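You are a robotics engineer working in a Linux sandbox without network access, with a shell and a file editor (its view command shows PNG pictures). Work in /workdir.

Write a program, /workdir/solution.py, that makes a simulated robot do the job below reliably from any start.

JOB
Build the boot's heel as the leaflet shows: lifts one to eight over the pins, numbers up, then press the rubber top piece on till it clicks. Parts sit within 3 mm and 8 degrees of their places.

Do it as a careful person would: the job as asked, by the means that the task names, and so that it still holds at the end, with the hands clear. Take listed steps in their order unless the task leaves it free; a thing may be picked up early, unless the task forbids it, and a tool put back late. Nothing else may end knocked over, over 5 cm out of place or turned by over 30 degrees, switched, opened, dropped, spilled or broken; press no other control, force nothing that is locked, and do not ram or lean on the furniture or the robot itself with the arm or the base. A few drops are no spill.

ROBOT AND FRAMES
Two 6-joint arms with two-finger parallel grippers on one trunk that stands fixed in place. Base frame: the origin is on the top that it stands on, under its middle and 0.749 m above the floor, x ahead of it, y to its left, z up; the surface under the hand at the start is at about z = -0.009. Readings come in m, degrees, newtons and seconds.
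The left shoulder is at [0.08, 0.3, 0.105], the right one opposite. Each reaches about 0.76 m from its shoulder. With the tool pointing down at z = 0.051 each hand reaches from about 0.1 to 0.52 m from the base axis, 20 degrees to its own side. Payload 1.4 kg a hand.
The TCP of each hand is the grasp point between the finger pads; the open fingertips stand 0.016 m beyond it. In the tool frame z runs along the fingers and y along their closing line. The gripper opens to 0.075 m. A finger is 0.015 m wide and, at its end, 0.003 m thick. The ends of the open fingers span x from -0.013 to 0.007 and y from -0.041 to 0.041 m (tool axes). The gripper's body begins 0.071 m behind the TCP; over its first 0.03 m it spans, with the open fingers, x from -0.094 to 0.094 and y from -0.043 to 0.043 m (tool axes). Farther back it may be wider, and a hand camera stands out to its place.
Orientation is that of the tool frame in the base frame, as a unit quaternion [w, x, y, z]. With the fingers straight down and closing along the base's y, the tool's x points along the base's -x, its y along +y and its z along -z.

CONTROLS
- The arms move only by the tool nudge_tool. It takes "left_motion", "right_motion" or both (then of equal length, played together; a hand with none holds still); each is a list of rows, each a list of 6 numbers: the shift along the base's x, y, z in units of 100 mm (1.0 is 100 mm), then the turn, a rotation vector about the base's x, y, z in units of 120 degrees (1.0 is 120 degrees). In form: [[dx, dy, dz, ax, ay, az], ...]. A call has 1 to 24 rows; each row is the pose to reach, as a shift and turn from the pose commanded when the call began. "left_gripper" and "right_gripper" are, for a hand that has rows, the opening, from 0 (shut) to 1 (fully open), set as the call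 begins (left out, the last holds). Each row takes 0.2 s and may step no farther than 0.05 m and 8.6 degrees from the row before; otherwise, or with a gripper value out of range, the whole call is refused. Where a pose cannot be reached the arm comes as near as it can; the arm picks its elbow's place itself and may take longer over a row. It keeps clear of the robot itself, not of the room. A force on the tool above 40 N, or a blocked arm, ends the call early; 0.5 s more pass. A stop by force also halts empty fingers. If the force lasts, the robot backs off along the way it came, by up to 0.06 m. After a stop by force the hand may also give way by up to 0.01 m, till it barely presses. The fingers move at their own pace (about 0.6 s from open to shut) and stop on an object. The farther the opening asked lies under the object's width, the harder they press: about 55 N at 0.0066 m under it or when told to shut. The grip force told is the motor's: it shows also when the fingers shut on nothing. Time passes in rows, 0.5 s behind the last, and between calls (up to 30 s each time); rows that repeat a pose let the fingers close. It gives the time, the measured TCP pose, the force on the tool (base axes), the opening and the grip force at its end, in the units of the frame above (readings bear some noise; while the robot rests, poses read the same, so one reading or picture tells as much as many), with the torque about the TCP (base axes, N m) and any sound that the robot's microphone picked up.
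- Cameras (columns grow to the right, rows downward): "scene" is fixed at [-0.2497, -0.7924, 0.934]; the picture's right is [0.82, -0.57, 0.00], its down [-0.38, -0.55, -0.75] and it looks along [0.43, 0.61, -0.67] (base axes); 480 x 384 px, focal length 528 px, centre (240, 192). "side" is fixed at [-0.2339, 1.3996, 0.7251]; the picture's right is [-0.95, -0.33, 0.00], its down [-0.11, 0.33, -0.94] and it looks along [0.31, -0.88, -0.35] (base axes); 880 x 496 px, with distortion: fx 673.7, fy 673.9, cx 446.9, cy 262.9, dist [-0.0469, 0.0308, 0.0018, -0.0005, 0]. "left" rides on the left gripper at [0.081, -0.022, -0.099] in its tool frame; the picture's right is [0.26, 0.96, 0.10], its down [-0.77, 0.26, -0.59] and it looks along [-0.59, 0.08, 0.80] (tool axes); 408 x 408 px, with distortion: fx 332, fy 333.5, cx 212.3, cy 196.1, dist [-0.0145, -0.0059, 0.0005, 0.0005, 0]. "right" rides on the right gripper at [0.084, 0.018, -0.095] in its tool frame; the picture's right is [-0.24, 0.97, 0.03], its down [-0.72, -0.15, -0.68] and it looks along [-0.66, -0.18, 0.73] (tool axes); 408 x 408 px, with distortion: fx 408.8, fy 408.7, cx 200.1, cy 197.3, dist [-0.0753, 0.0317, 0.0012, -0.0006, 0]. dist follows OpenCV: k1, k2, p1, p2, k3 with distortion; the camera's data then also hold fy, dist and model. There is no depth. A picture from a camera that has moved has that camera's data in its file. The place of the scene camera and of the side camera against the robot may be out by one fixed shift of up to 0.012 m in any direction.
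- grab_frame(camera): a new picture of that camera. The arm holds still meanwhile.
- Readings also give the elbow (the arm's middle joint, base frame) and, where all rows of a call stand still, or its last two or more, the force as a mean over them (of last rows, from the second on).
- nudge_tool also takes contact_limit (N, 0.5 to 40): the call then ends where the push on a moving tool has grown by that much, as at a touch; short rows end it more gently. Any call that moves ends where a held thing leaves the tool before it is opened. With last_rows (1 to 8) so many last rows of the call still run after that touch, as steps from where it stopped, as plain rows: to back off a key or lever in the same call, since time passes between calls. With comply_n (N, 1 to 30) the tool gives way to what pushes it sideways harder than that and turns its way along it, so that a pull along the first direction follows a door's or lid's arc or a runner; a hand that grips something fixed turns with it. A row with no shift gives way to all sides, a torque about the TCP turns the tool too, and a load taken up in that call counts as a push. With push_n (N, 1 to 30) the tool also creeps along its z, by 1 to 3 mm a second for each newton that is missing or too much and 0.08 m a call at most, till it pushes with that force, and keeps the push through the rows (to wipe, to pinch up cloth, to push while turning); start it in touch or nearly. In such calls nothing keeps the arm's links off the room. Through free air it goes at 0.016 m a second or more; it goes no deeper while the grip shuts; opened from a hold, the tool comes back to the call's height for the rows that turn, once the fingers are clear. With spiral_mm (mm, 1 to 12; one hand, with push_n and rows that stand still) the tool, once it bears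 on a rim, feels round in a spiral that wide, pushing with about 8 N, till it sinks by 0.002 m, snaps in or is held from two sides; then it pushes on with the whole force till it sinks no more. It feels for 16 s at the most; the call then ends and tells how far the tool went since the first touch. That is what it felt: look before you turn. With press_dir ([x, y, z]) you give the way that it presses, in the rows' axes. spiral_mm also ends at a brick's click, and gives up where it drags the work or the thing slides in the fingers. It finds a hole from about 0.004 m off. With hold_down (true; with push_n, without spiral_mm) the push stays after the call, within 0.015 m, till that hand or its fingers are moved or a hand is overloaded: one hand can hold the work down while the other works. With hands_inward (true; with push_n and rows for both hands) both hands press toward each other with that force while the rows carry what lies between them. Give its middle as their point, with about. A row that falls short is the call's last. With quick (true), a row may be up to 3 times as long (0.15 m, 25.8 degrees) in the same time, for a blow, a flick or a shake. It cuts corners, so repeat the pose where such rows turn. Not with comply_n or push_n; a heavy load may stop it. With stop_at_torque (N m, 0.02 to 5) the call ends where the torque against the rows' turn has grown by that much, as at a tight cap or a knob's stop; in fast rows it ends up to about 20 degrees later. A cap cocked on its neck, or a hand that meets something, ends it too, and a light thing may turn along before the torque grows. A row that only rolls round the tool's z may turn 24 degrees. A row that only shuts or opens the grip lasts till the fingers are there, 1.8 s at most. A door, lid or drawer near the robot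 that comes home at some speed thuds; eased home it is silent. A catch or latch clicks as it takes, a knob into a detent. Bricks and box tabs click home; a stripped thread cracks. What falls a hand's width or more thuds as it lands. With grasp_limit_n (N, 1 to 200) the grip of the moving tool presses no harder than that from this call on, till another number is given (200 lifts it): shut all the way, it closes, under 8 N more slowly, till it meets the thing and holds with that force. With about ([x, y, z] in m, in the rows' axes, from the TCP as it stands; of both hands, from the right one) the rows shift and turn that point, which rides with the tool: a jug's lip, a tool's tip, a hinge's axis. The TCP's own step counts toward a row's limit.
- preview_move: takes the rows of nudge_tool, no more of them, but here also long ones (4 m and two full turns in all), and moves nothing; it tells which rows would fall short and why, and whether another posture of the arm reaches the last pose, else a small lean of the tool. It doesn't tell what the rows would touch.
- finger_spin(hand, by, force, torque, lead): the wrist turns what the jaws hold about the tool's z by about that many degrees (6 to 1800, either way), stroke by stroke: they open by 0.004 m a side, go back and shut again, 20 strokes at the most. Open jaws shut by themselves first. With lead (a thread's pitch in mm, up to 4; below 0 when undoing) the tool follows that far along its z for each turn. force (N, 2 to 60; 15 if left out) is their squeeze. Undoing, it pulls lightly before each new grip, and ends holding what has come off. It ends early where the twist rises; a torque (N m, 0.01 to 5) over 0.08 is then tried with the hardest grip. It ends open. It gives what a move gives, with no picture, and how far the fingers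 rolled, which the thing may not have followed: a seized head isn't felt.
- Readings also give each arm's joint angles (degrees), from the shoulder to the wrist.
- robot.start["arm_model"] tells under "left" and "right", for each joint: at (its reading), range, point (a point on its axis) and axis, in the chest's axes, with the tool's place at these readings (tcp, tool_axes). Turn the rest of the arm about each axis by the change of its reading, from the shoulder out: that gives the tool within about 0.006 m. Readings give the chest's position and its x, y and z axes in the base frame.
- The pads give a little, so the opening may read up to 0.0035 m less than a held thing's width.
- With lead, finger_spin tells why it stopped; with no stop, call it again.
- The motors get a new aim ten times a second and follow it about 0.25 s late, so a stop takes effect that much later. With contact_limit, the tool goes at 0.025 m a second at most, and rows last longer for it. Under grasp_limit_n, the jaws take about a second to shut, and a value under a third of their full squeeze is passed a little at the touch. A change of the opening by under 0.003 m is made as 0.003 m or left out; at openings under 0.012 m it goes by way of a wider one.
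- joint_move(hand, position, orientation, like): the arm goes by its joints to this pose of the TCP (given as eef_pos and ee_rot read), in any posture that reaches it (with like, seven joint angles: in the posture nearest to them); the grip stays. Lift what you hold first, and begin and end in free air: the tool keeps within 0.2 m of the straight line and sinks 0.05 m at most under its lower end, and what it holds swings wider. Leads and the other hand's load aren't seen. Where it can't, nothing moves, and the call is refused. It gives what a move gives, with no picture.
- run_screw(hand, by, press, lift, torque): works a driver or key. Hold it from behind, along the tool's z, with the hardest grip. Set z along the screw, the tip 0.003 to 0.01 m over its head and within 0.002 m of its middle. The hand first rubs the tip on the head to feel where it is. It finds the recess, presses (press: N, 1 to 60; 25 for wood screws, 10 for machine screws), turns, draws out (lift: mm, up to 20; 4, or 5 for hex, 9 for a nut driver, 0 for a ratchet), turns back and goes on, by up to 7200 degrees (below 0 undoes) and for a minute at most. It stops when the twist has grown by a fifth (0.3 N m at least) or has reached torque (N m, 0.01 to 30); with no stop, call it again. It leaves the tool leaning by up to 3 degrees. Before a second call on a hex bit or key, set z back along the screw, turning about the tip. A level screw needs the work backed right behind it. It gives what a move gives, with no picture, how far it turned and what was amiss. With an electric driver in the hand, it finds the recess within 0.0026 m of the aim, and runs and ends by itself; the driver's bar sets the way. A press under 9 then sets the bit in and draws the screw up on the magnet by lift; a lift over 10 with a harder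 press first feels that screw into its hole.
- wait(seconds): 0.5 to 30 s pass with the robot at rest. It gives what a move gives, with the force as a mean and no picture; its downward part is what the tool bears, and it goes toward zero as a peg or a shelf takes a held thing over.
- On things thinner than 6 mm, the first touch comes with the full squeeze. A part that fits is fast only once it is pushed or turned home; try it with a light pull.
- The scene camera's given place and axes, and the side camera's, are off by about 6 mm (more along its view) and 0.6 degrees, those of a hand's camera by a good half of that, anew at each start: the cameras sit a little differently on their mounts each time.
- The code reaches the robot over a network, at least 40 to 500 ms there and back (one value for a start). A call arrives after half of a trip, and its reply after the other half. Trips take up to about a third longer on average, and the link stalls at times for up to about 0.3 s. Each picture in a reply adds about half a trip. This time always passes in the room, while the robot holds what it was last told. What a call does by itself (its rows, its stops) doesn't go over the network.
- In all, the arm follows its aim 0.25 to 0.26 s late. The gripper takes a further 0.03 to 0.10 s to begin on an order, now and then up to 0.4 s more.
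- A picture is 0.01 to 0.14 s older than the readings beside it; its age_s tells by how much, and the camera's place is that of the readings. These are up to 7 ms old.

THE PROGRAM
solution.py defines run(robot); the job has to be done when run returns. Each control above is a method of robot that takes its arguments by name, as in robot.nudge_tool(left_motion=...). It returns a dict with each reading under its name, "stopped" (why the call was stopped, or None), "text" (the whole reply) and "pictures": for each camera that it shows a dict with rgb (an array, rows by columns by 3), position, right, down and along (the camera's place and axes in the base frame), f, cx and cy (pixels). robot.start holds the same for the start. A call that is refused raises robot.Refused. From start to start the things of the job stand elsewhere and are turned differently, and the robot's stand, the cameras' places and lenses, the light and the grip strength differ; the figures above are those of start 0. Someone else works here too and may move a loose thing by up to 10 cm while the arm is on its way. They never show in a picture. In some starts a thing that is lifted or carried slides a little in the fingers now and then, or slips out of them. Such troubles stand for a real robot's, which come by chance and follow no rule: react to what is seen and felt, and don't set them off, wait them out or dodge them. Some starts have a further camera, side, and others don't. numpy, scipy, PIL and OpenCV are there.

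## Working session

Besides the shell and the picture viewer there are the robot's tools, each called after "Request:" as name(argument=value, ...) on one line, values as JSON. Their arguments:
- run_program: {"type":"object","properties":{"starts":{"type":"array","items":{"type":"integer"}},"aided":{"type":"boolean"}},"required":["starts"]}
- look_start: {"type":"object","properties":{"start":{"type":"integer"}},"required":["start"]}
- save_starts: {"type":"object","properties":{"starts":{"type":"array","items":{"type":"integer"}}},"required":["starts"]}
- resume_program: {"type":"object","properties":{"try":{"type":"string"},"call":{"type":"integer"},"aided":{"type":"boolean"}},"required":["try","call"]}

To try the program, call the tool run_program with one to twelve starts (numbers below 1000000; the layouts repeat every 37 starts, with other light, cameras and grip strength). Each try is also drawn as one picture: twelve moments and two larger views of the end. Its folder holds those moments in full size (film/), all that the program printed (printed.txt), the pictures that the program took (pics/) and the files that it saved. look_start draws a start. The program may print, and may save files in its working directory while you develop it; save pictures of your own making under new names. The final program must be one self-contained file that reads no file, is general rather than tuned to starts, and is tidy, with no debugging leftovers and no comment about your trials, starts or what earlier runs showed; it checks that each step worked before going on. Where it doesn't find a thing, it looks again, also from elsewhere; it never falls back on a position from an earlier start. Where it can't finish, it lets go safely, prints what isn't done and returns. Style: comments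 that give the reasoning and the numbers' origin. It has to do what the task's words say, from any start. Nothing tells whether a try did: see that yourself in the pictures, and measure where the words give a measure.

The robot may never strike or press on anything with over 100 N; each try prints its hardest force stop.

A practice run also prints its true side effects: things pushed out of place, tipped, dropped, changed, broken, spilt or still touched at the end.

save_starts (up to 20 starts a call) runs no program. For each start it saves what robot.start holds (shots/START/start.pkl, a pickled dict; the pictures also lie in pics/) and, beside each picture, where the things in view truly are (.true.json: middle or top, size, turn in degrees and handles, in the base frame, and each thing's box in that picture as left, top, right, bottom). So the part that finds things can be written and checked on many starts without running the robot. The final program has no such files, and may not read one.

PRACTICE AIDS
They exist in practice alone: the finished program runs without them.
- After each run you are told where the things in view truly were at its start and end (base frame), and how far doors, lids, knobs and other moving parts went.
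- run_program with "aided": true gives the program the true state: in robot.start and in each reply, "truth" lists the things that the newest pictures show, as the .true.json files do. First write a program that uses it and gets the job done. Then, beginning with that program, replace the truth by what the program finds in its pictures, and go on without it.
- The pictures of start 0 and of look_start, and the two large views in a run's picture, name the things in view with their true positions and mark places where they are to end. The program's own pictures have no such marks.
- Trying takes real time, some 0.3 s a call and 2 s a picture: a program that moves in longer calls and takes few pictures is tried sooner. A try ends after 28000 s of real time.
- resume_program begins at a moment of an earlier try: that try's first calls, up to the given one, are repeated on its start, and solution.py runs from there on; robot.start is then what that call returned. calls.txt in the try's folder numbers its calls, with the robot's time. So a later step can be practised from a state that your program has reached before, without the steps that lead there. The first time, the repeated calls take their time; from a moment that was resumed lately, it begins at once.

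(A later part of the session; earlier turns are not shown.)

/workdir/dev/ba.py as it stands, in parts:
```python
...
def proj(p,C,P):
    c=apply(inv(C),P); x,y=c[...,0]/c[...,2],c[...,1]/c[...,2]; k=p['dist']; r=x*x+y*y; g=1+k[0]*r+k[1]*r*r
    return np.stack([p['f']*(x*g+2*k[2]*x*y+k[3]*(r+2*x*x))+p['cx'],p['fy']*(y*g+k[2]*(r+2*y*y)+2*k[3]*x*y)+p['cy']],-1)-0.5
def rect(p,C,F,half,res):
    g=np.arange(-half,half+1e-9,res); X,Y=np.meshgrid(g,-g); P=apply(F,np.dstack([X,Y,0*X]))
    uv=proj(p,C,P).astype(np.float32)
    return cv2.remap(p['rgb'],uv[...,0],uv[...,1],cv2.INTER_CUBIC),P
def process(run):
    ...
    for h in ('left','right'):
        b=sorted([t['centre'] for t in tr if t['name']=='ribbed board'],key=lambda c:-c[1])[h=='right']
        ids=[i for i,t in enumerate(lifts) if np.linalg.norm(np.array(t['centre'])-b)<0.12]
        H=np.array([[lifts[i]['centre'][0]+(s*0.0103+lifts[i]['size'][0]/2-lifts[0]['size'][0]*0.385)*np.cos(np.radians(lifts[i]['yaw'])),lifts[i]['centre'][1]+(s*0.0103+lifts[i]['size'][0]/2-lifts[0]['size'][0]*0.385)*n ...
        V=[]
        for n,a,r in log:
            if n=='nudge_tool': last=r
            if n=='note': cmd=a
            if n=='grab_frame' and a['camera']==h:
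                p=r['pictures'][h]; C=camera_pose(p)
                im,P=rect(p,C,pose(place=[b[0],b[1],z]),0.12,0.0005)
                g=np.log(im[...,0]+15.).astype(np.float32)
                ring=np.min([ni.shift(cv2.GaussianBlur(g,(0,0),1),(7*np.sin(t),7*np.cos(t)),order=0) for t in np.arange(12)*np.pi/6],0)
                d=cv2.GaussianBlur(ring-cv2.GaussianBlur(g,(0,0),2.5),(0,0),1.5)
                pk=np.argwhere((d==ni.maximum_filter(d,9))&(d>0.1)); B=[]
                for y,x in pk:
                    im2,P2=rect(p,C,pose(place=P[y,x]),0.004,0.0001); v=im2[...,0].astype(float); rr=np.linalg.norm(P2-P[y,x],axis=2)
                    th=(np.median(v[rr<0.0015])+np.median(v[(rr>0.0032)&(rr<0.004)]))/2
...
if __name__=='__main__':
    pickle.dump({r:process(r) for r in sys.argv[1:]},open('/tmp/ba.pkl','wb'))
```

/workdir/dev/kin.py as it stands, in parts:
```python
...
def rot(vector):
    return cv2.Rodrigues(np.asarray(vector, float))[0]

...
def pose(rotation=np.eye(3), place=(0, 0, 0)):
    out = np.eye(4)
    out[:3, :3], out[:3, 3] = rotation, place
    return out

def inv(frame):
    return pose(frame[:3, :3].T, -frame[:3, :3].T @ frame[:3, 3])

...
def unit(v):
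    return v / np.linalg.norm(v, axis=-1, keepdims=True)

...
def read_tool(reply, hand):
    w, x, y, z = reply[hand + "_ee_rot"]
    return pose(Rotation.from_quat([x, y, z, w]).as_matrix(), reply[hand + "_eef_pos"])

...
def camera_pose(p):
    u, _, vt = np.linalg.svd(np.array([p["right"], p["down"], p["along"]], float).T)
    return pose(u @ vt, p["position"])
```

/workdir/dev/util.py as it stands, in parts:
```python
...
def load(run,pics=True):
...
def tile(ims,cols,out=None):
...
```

```bash
cd /workdir/dev; export OMP_NUM_THREADS=1
cat > /tmp/t.py <<'E'
import sys; sys.path.insert(0,'/workdir/dev')
from ba import *
D=pickle.load(open('/tmp/ba.pkl','rb')); ims={}
for ri,(r,o) in enumerate(D.items()):
    for h,d in o.items():
        for k,i in enumerate(d['ids']):
            a,b=d['H'][2*k:2*k+2]; F=pose(rot([0,0,np.arctan2(*(b-a)[1::-1])])*np.linalg.norm(b-a)/0.02115,(a+b)/2)
            ims[ri,i]=np.median([rect(v['p'],v['Ct'],F,0.04,0.0001)[0] for v in d['V'] if v and v['res']<.3],0)
pickle.dump(ims,open('/workdir/dev/means.pkl','wb'))
rows=['']*14
for i in range(8):
    g=[]
    for ri in range(3):
        a=ims[ri,i].mean(2)[330:470,350:450]; bg=np.median(ims[ri,i].mean(2)[300:320,350:450]); a=np.abs(a-bg); g.append(a/np.percentile(a,97))
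    g=cv2.resize(np.mean(g,0),(10,14),interpolation=cv2.INTER_AREA)
    rows=[r+''.join('#' if v>0.68 else '+' if v>0.3 else '.' for v in l)+' ' for r,l in zip(rows,g)]
print('\n'.join(rows))
def edge(l,lo,hi):
    g=np.linalg.norm(ni.gaussian_filter1d(l,2,axis=0,order=1),axis=1); return (lo+g[lo:hi].argmax()-400)/10
for i in range(8):
    L,W=57.25-1.63*i,54.97-2.04*i; o=[]
    for ri in range(3):
        m=ims[ri,i]; w=int(W*5); b=int(400+(22.2-L)*10)
        hw=lambda x,w:min(-edge(m[:,x-5:x+5].mean(1),400-w-22,400-w+15),edge(m[:,x-5:x+5].mean(1),400+w-15,400+w+22))
        o.append([edge(m[300:500].mean(0),605,635),edge(m[390:410].mean(0),b-15,b+15)+L,*[hw(x,w-t)-W/2 for x,t in((590,8),(500,4),(b+w,0))],hw(b+w//2,int(w*.866))-W/2*.866,(edge(m[395:405].mean(0),510,545)-edge(m[395:405].mean(0),470,500))/2])
    print(i+1,np.median(o,0),np.std(o,0))
out=[]
for s in(0,3,7,14,20,21,26,28):
    log=load(f'/workdir/runs/007_start{s}')
    for h in('left','right'):
        P=np.array([r['pictures'][h]['rgb'] for n,a,r in log if n=='grab_frame' and a['camera']==h]).astype(np.float32)
        out.append(cv2.resize(np.clip(np.percentile(P[...,1]-P[...,0],80,axis=0)*3+30,0,255),None,fx=.55,fy=.55))
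tile(out,8,'/workdir/pics/a.png')
E
python3 /tmp/t.py
```

```text
....+++... .......... ..++##+... .....+++.. .++++++++. .......... .++++++++. .......... 
..+###+... ..+####+.. .+######+. .....###.. .########. ...+##++.. +########+ ..+####+.. 
.+####+... .+##++##+. +###++###. ....+###.. .###+++++. ..##++##+. +########+ .+#+++##+. 
.##+##+... .##+..+##. +##+..###. ...+#+##.. .##+...... .+#+..+++. .....+###. .##...+##. 
.+..##+... ......+##. ......###. ...#++##.. .##++++... .##....... .....+##+. .##...+##. 
....##+... ......+#+. ...++###+. ..+#..##.. +#######.. .##++++... ....+##+.. .+#+..+#+. 
....##+... .....+##+. ...+###+.. .+#+..##.. +########. .##++###+. ....+##+.. ..+####+.. 
....##+... ....+##+.. ...+####+. .#+...##.. .+#+++###+ .##++++##. ...+##+... .+##++##.. 
....##+... ...+##+... ......+##. +#++++##+. ......+##+ .##+...##. ...+##+... .##...+##. 
....##+... ..+#+..... +++...+##+ +########+ .++...+##+ .##....##. ..+###.... +##....##. 
...+##+... .+##...... +##+.+###. .+++++##++ +##+..+##+ .+#+..+##. ..+##+.... +##....##. 
.########+ .###+++++. .########. ......##.. +########. .+##++##+. ..+##+.... .##++++#+. 
+########+ +########+ ..#####+.. ......++.. ++#####+.. ..+####+.. ..+##+.... ..+####+.. 
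.++++++++. ..++...+.. .......... .......... ++.++++... ....++.... ...++..... .......... 
1 [22.7  22.65 -1.29 -0.59 -0.79 -1.6   2.85] [0.57 0.34 0.14 0.59 0.21 0.05 0.08]
2 [22.1  22.32 -1.07 -0.77 -0.66 -1.62  2.8 ] [0.12 0.12 0.14 0.08 0.05 0.   0.19]
3 [22.2  22.39 -1.05 -0.84 -0.64 -1.64  2.9 ] [0.05 0.25 0.05 0.12 0.12 0.14 0.05]
4 [22.2  22.26 -1.03 -0.62 -0.53 -1.35  2.6 ] [0.08 0.05 0.05 0.05 0.12 0.12 0.08]
5 [21.8  21.53 -1.21 -0.8  -0.51 -1.57  2.85] [0.16 0.54 0.6  0.57 0.62 0.33 0.15]
6 [22.1  22.2  -0.88 -0.48 -0.48 -1.19  2.7 ] [0.09 0.12 0.08 0.08 0.12 0.12 0.06]
7 [22.3  22.37 -0.66 -0.66 -0.26 -0.9   2.5 ] [0.22 0.36 0.26 0.24 0.14 0.22 0.25]
8 [22.1  22.34 -0.84 -0.64 -0.45 -0.82  2.8 ] [0.05 0.09 0.08 0.05 0.05 0.05 0.02]
```

View /workdir/pics/a.png

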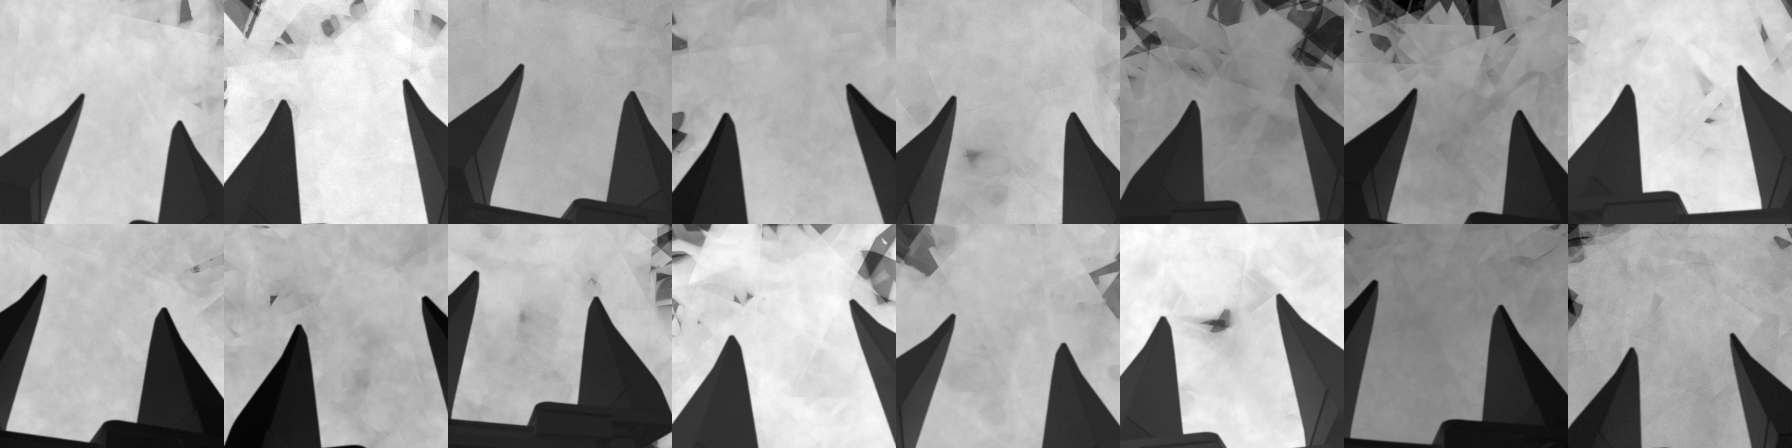

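```bash
cd /workdir/dev; export OMP_NUM_THREADS=1
cat > /tmp/t.py <<'E'
import sys; sys.path.insert(0,'/workdir/dev')
from ba import *
print({(c,p.get('model'),p['rgb'].shape) for s in range(37) for c,p in pickle.load(open(f'/workdir/shots/{s}/start.pkl','rb'))['pictures'].items()})
gx,gy,gz=np.arange(-80,25,1.),np.arange(-0,45,1.),np.arange(-80,25,1.)
G=np.stack(np.meshgrid(gx,gy,gz,indexing='ij'),-1)/1000; cnt=np.zeros(G.shape[:3]); tot=cnt.copy(); S=[]
for s in(0,3,7,14,20,21,26,28):
    log=load(f'/workdir/runs/007_start{s}'); st=log[0][2]
    for h in('left','right'):
        P=np.array([r['pictures'][h]['rgb'] for n,a,r in log if n=='grab_frame' and a['camera']==h]).astype(np.float32)
        g=np.percentile(P[...,1]-P[...,0],80,axis=0); lo,hi=np.percentile(g,[8,70]); m=g<lo+0.45*(hi-lo)
        p=st['pictures'][h]; X=inv(read_tool(st,h))@camera_pose(p); lab=ni.label(m)[0]; uv=[]; tips=np.array([[0.006,sg*0.0385,0.0155] for sg in(-1,1)])
        m=np.isin(lab,np.unique(lab[-60:]))&m; pts=np.argwhere(m)[:,::-1]
        for t in tips:
            a=proj(p,X,t); d=unit(a-proj(p,X,t+[-0.005,0,-0.01])); c=pts[np.linalg.norm(pts-a,axis=1)<50]; e=c@d; c=c[e>e.max()-1.5].mean(0); uv.append(c+d*(e.max()-c@d+.3))
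        r=least_squares(lambda x:(proj(p,pose(place=x/1000)@X,tips)-uv).ravel(),np.zeros(3)); S.append(r.x); print(s,h,r.x,r.fun,end=' | ' if h=='left' else '\n')
        X2=pose(place=r.x/1000)@X
        for sg in(-1,1):
            u=proj(p,X2,(G+[0,0.0375,0])*[1,sg,1]).round().astype(int); ok=(u>=0).all(-1)&(u<408).all(-1); u=np.clip(u,0,407)
            cnt+=ok&~m[u[...,1],u[...,0]]; tot+=ok
print(np.mean(S,0),np.std(S,0))
o=cnt<=3
for z in(17,15,13,10,7,4,0,-10,-20,-30,-40,-50):
    k=z+80; a=o[:,:,k]; fr=cnt[:,0,k]/np.maximum(tot[:,0,k],1)<0.4
    if fr.any(): print(z,'pad x',gx[fr].min(),gx[fr].max(),'max y',[(int(x),int(gy[a[int(x+80)]].max())) for x in(4,0,-5,-10,-20,-30) if a[int(x+80)].any()])
E
python3 /tmp/t.py
```

```text
{('right', 'radial', (408, 408, 3)), ('left', 'radial', (408, 408, 3)), ('scene', None, (384, 480, 3)), ('side', 'radial', (496, 880, 3))}
0 left [ 2.35 -0.26  2.89] [ 0.03 -0.1  -0.03  0.11] | 0 right [4.63 1.33 1.88] [ 0.05  0.3  -0.05 -0.27]
3 left [0.43 3.03 1.78] [-0.1   0.4   0.1  -0.42] | 3 right [-4.86  0.29  8.3 ] [ 0.08  0.34 -0.07 -0.31]
7 left [ 2.59 -2.02  3.19] [-0.01  0.04  0.01 -0.04] | 7 right [-1.13 -0.44  0.23] [-0.07 -0.5   0.07  0.45]
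14 left [-2.91  3.05  2.17] [-0.07  0.37  0.08 -0.38] | 14 right [ 2.02 -1.43 -0.83] [-0.09 -0.51  0.08  0.47]
20 left [-3.81 -2.5   0.2 ] [ 0.03 -0.1  -0.03  0.11] | Traceback (most recent call last):
  File "/tmp/t.py", line 14, in <module>
    a=proj(p,X,t); d=unit(a-proj(p,X,t+[-0.005,0,-0.01])); c=pts[np.linalg.norm(pts-a,axis=1)<50]; e=c@d; c=c[e>e.max()-1.5].mean(0); uv.append(c+d*(e.max()-c@d+.3))
                                                                                                                ~~~~~^^
    return umr_maximum(a, axis, None, out, keepdims, initial, where)
ValueError: zero-size array to reduction operation maximum which has no identity
```

```bash
cd /workdir/dev; export OMP_NUM_THREADS=1
sed -i 's/np.unique(lab\[-60:\])/np.r_[lab[-1],lab[170:,0],lab[170:,-1]]/' /tmp/t.py; cat >> /tmp/t.py <<'E'
U=[]
for s in range(37):
    st=pickle.load(open(f'/workdir/shots/{s}/start.pkl','rb'))
    for h in('left','right'): p=st['pictures'][h]; U.append(proj(p,inv(read_tool(st,h))@camera_pose(p),tips).ravel())
print(np.min(U,0),np.max(U,0))
E
python3 /tmp/t.py | tail -18
```

```text
14 left [-2.91  3.05  2.17] [-0.07  0.37  0.08 -0.38] | 14 right [ 2.02 -1.43 -0.83] [-0.09 -0.51  0.08  0.47]
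20 left [-3.81 -2.5   0.2 ] [ 0.03 -0.1  -0.03  0.11] | 20 right [-1.   -4.78  4.95] [ 0.03  0.13 -0.03 -0.12]
21 left [-3.5   2.25 -3.66] [-0.26  1.3   0.3  -1.44] | 21 right [ 0.95 -2.74  0.03] [-0.3  -1.05  0.27  0.95]
26 left [0.69 1.54 5.86] [-0.1   0.39  0.11 -0.43] | 26 right [-3.24 -0.65  5.09] [ 0.04  0.18 -0.03 -0.17]
28 left [-7.16  0.79  2.18] [-0.07  0.36  0.08 -0.4 ] | 28 right [ 5.58 -2.18 -3.24] [-0.05 -0.36  0.04  0.33]
[-0.52 -0.3   1.94] [3.44 2.17 3.09]
15 pad x -6.0 5.0 max y [(4, 3), (0, 5), (-5, 8), (-10, 10), (-20, 16), (-30, 24)]
13 pad x -7.0 7.0 max y [(4, 3), (0, 5), (-5, 8), (-10, 11), (-20, 17), (-30, 25)]
10 pad x -11.0 9.0 max y [(4, 4), (0, 6), (-5, 9), (-10, 11), (-20, 19), (-30, 26)]
7 pad x -13.0 10.0 max y [(4, 4), (0, 6), (-5, 9), (-10, 12), (-20, 20), (-30, 28)]
4 pad x -16.0 10.0 max y [(4, 5), (0, 7), (-5, 10), (-10, 13), (-20, 21), (-30, 29)]
0 pad x -19.0 11.0 max y [(4, 5), (0, 8), (-5, 11), (-10, 15), (-20, 23), (-30, 43)]
-10 pad x -25.0 13.0 max y [(4, 7), (0, 11), (-5, 15), (-10, 19), (-20, 36), (-30, 44)]
-20 pad x -31.0 15.0 max y [(4, 44), (0, 44), (-5, 19), (-10, 24), (-20, 42), (-30, 44)]
-30 pad x -36.0 18.0 max y [(4, 44), (0, 44), (-5, 44), (-10, 44), (-20, 44), (-30, 44)]
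-40 pad x -41.0 21.0 max y [(4, 44), (0, 44), (-5, 44), (-10, 44), (-20, 44), (-30, 44)]
-50 pad x -80.0 24.0 max y [(4, 44), (0, 44), (-5, 44), (-10, 44), (-20, 44), (-30, 44)]
[ 40.16  99.15 259.17  88.62] [152.2  222.25 344.79 210.33]
```

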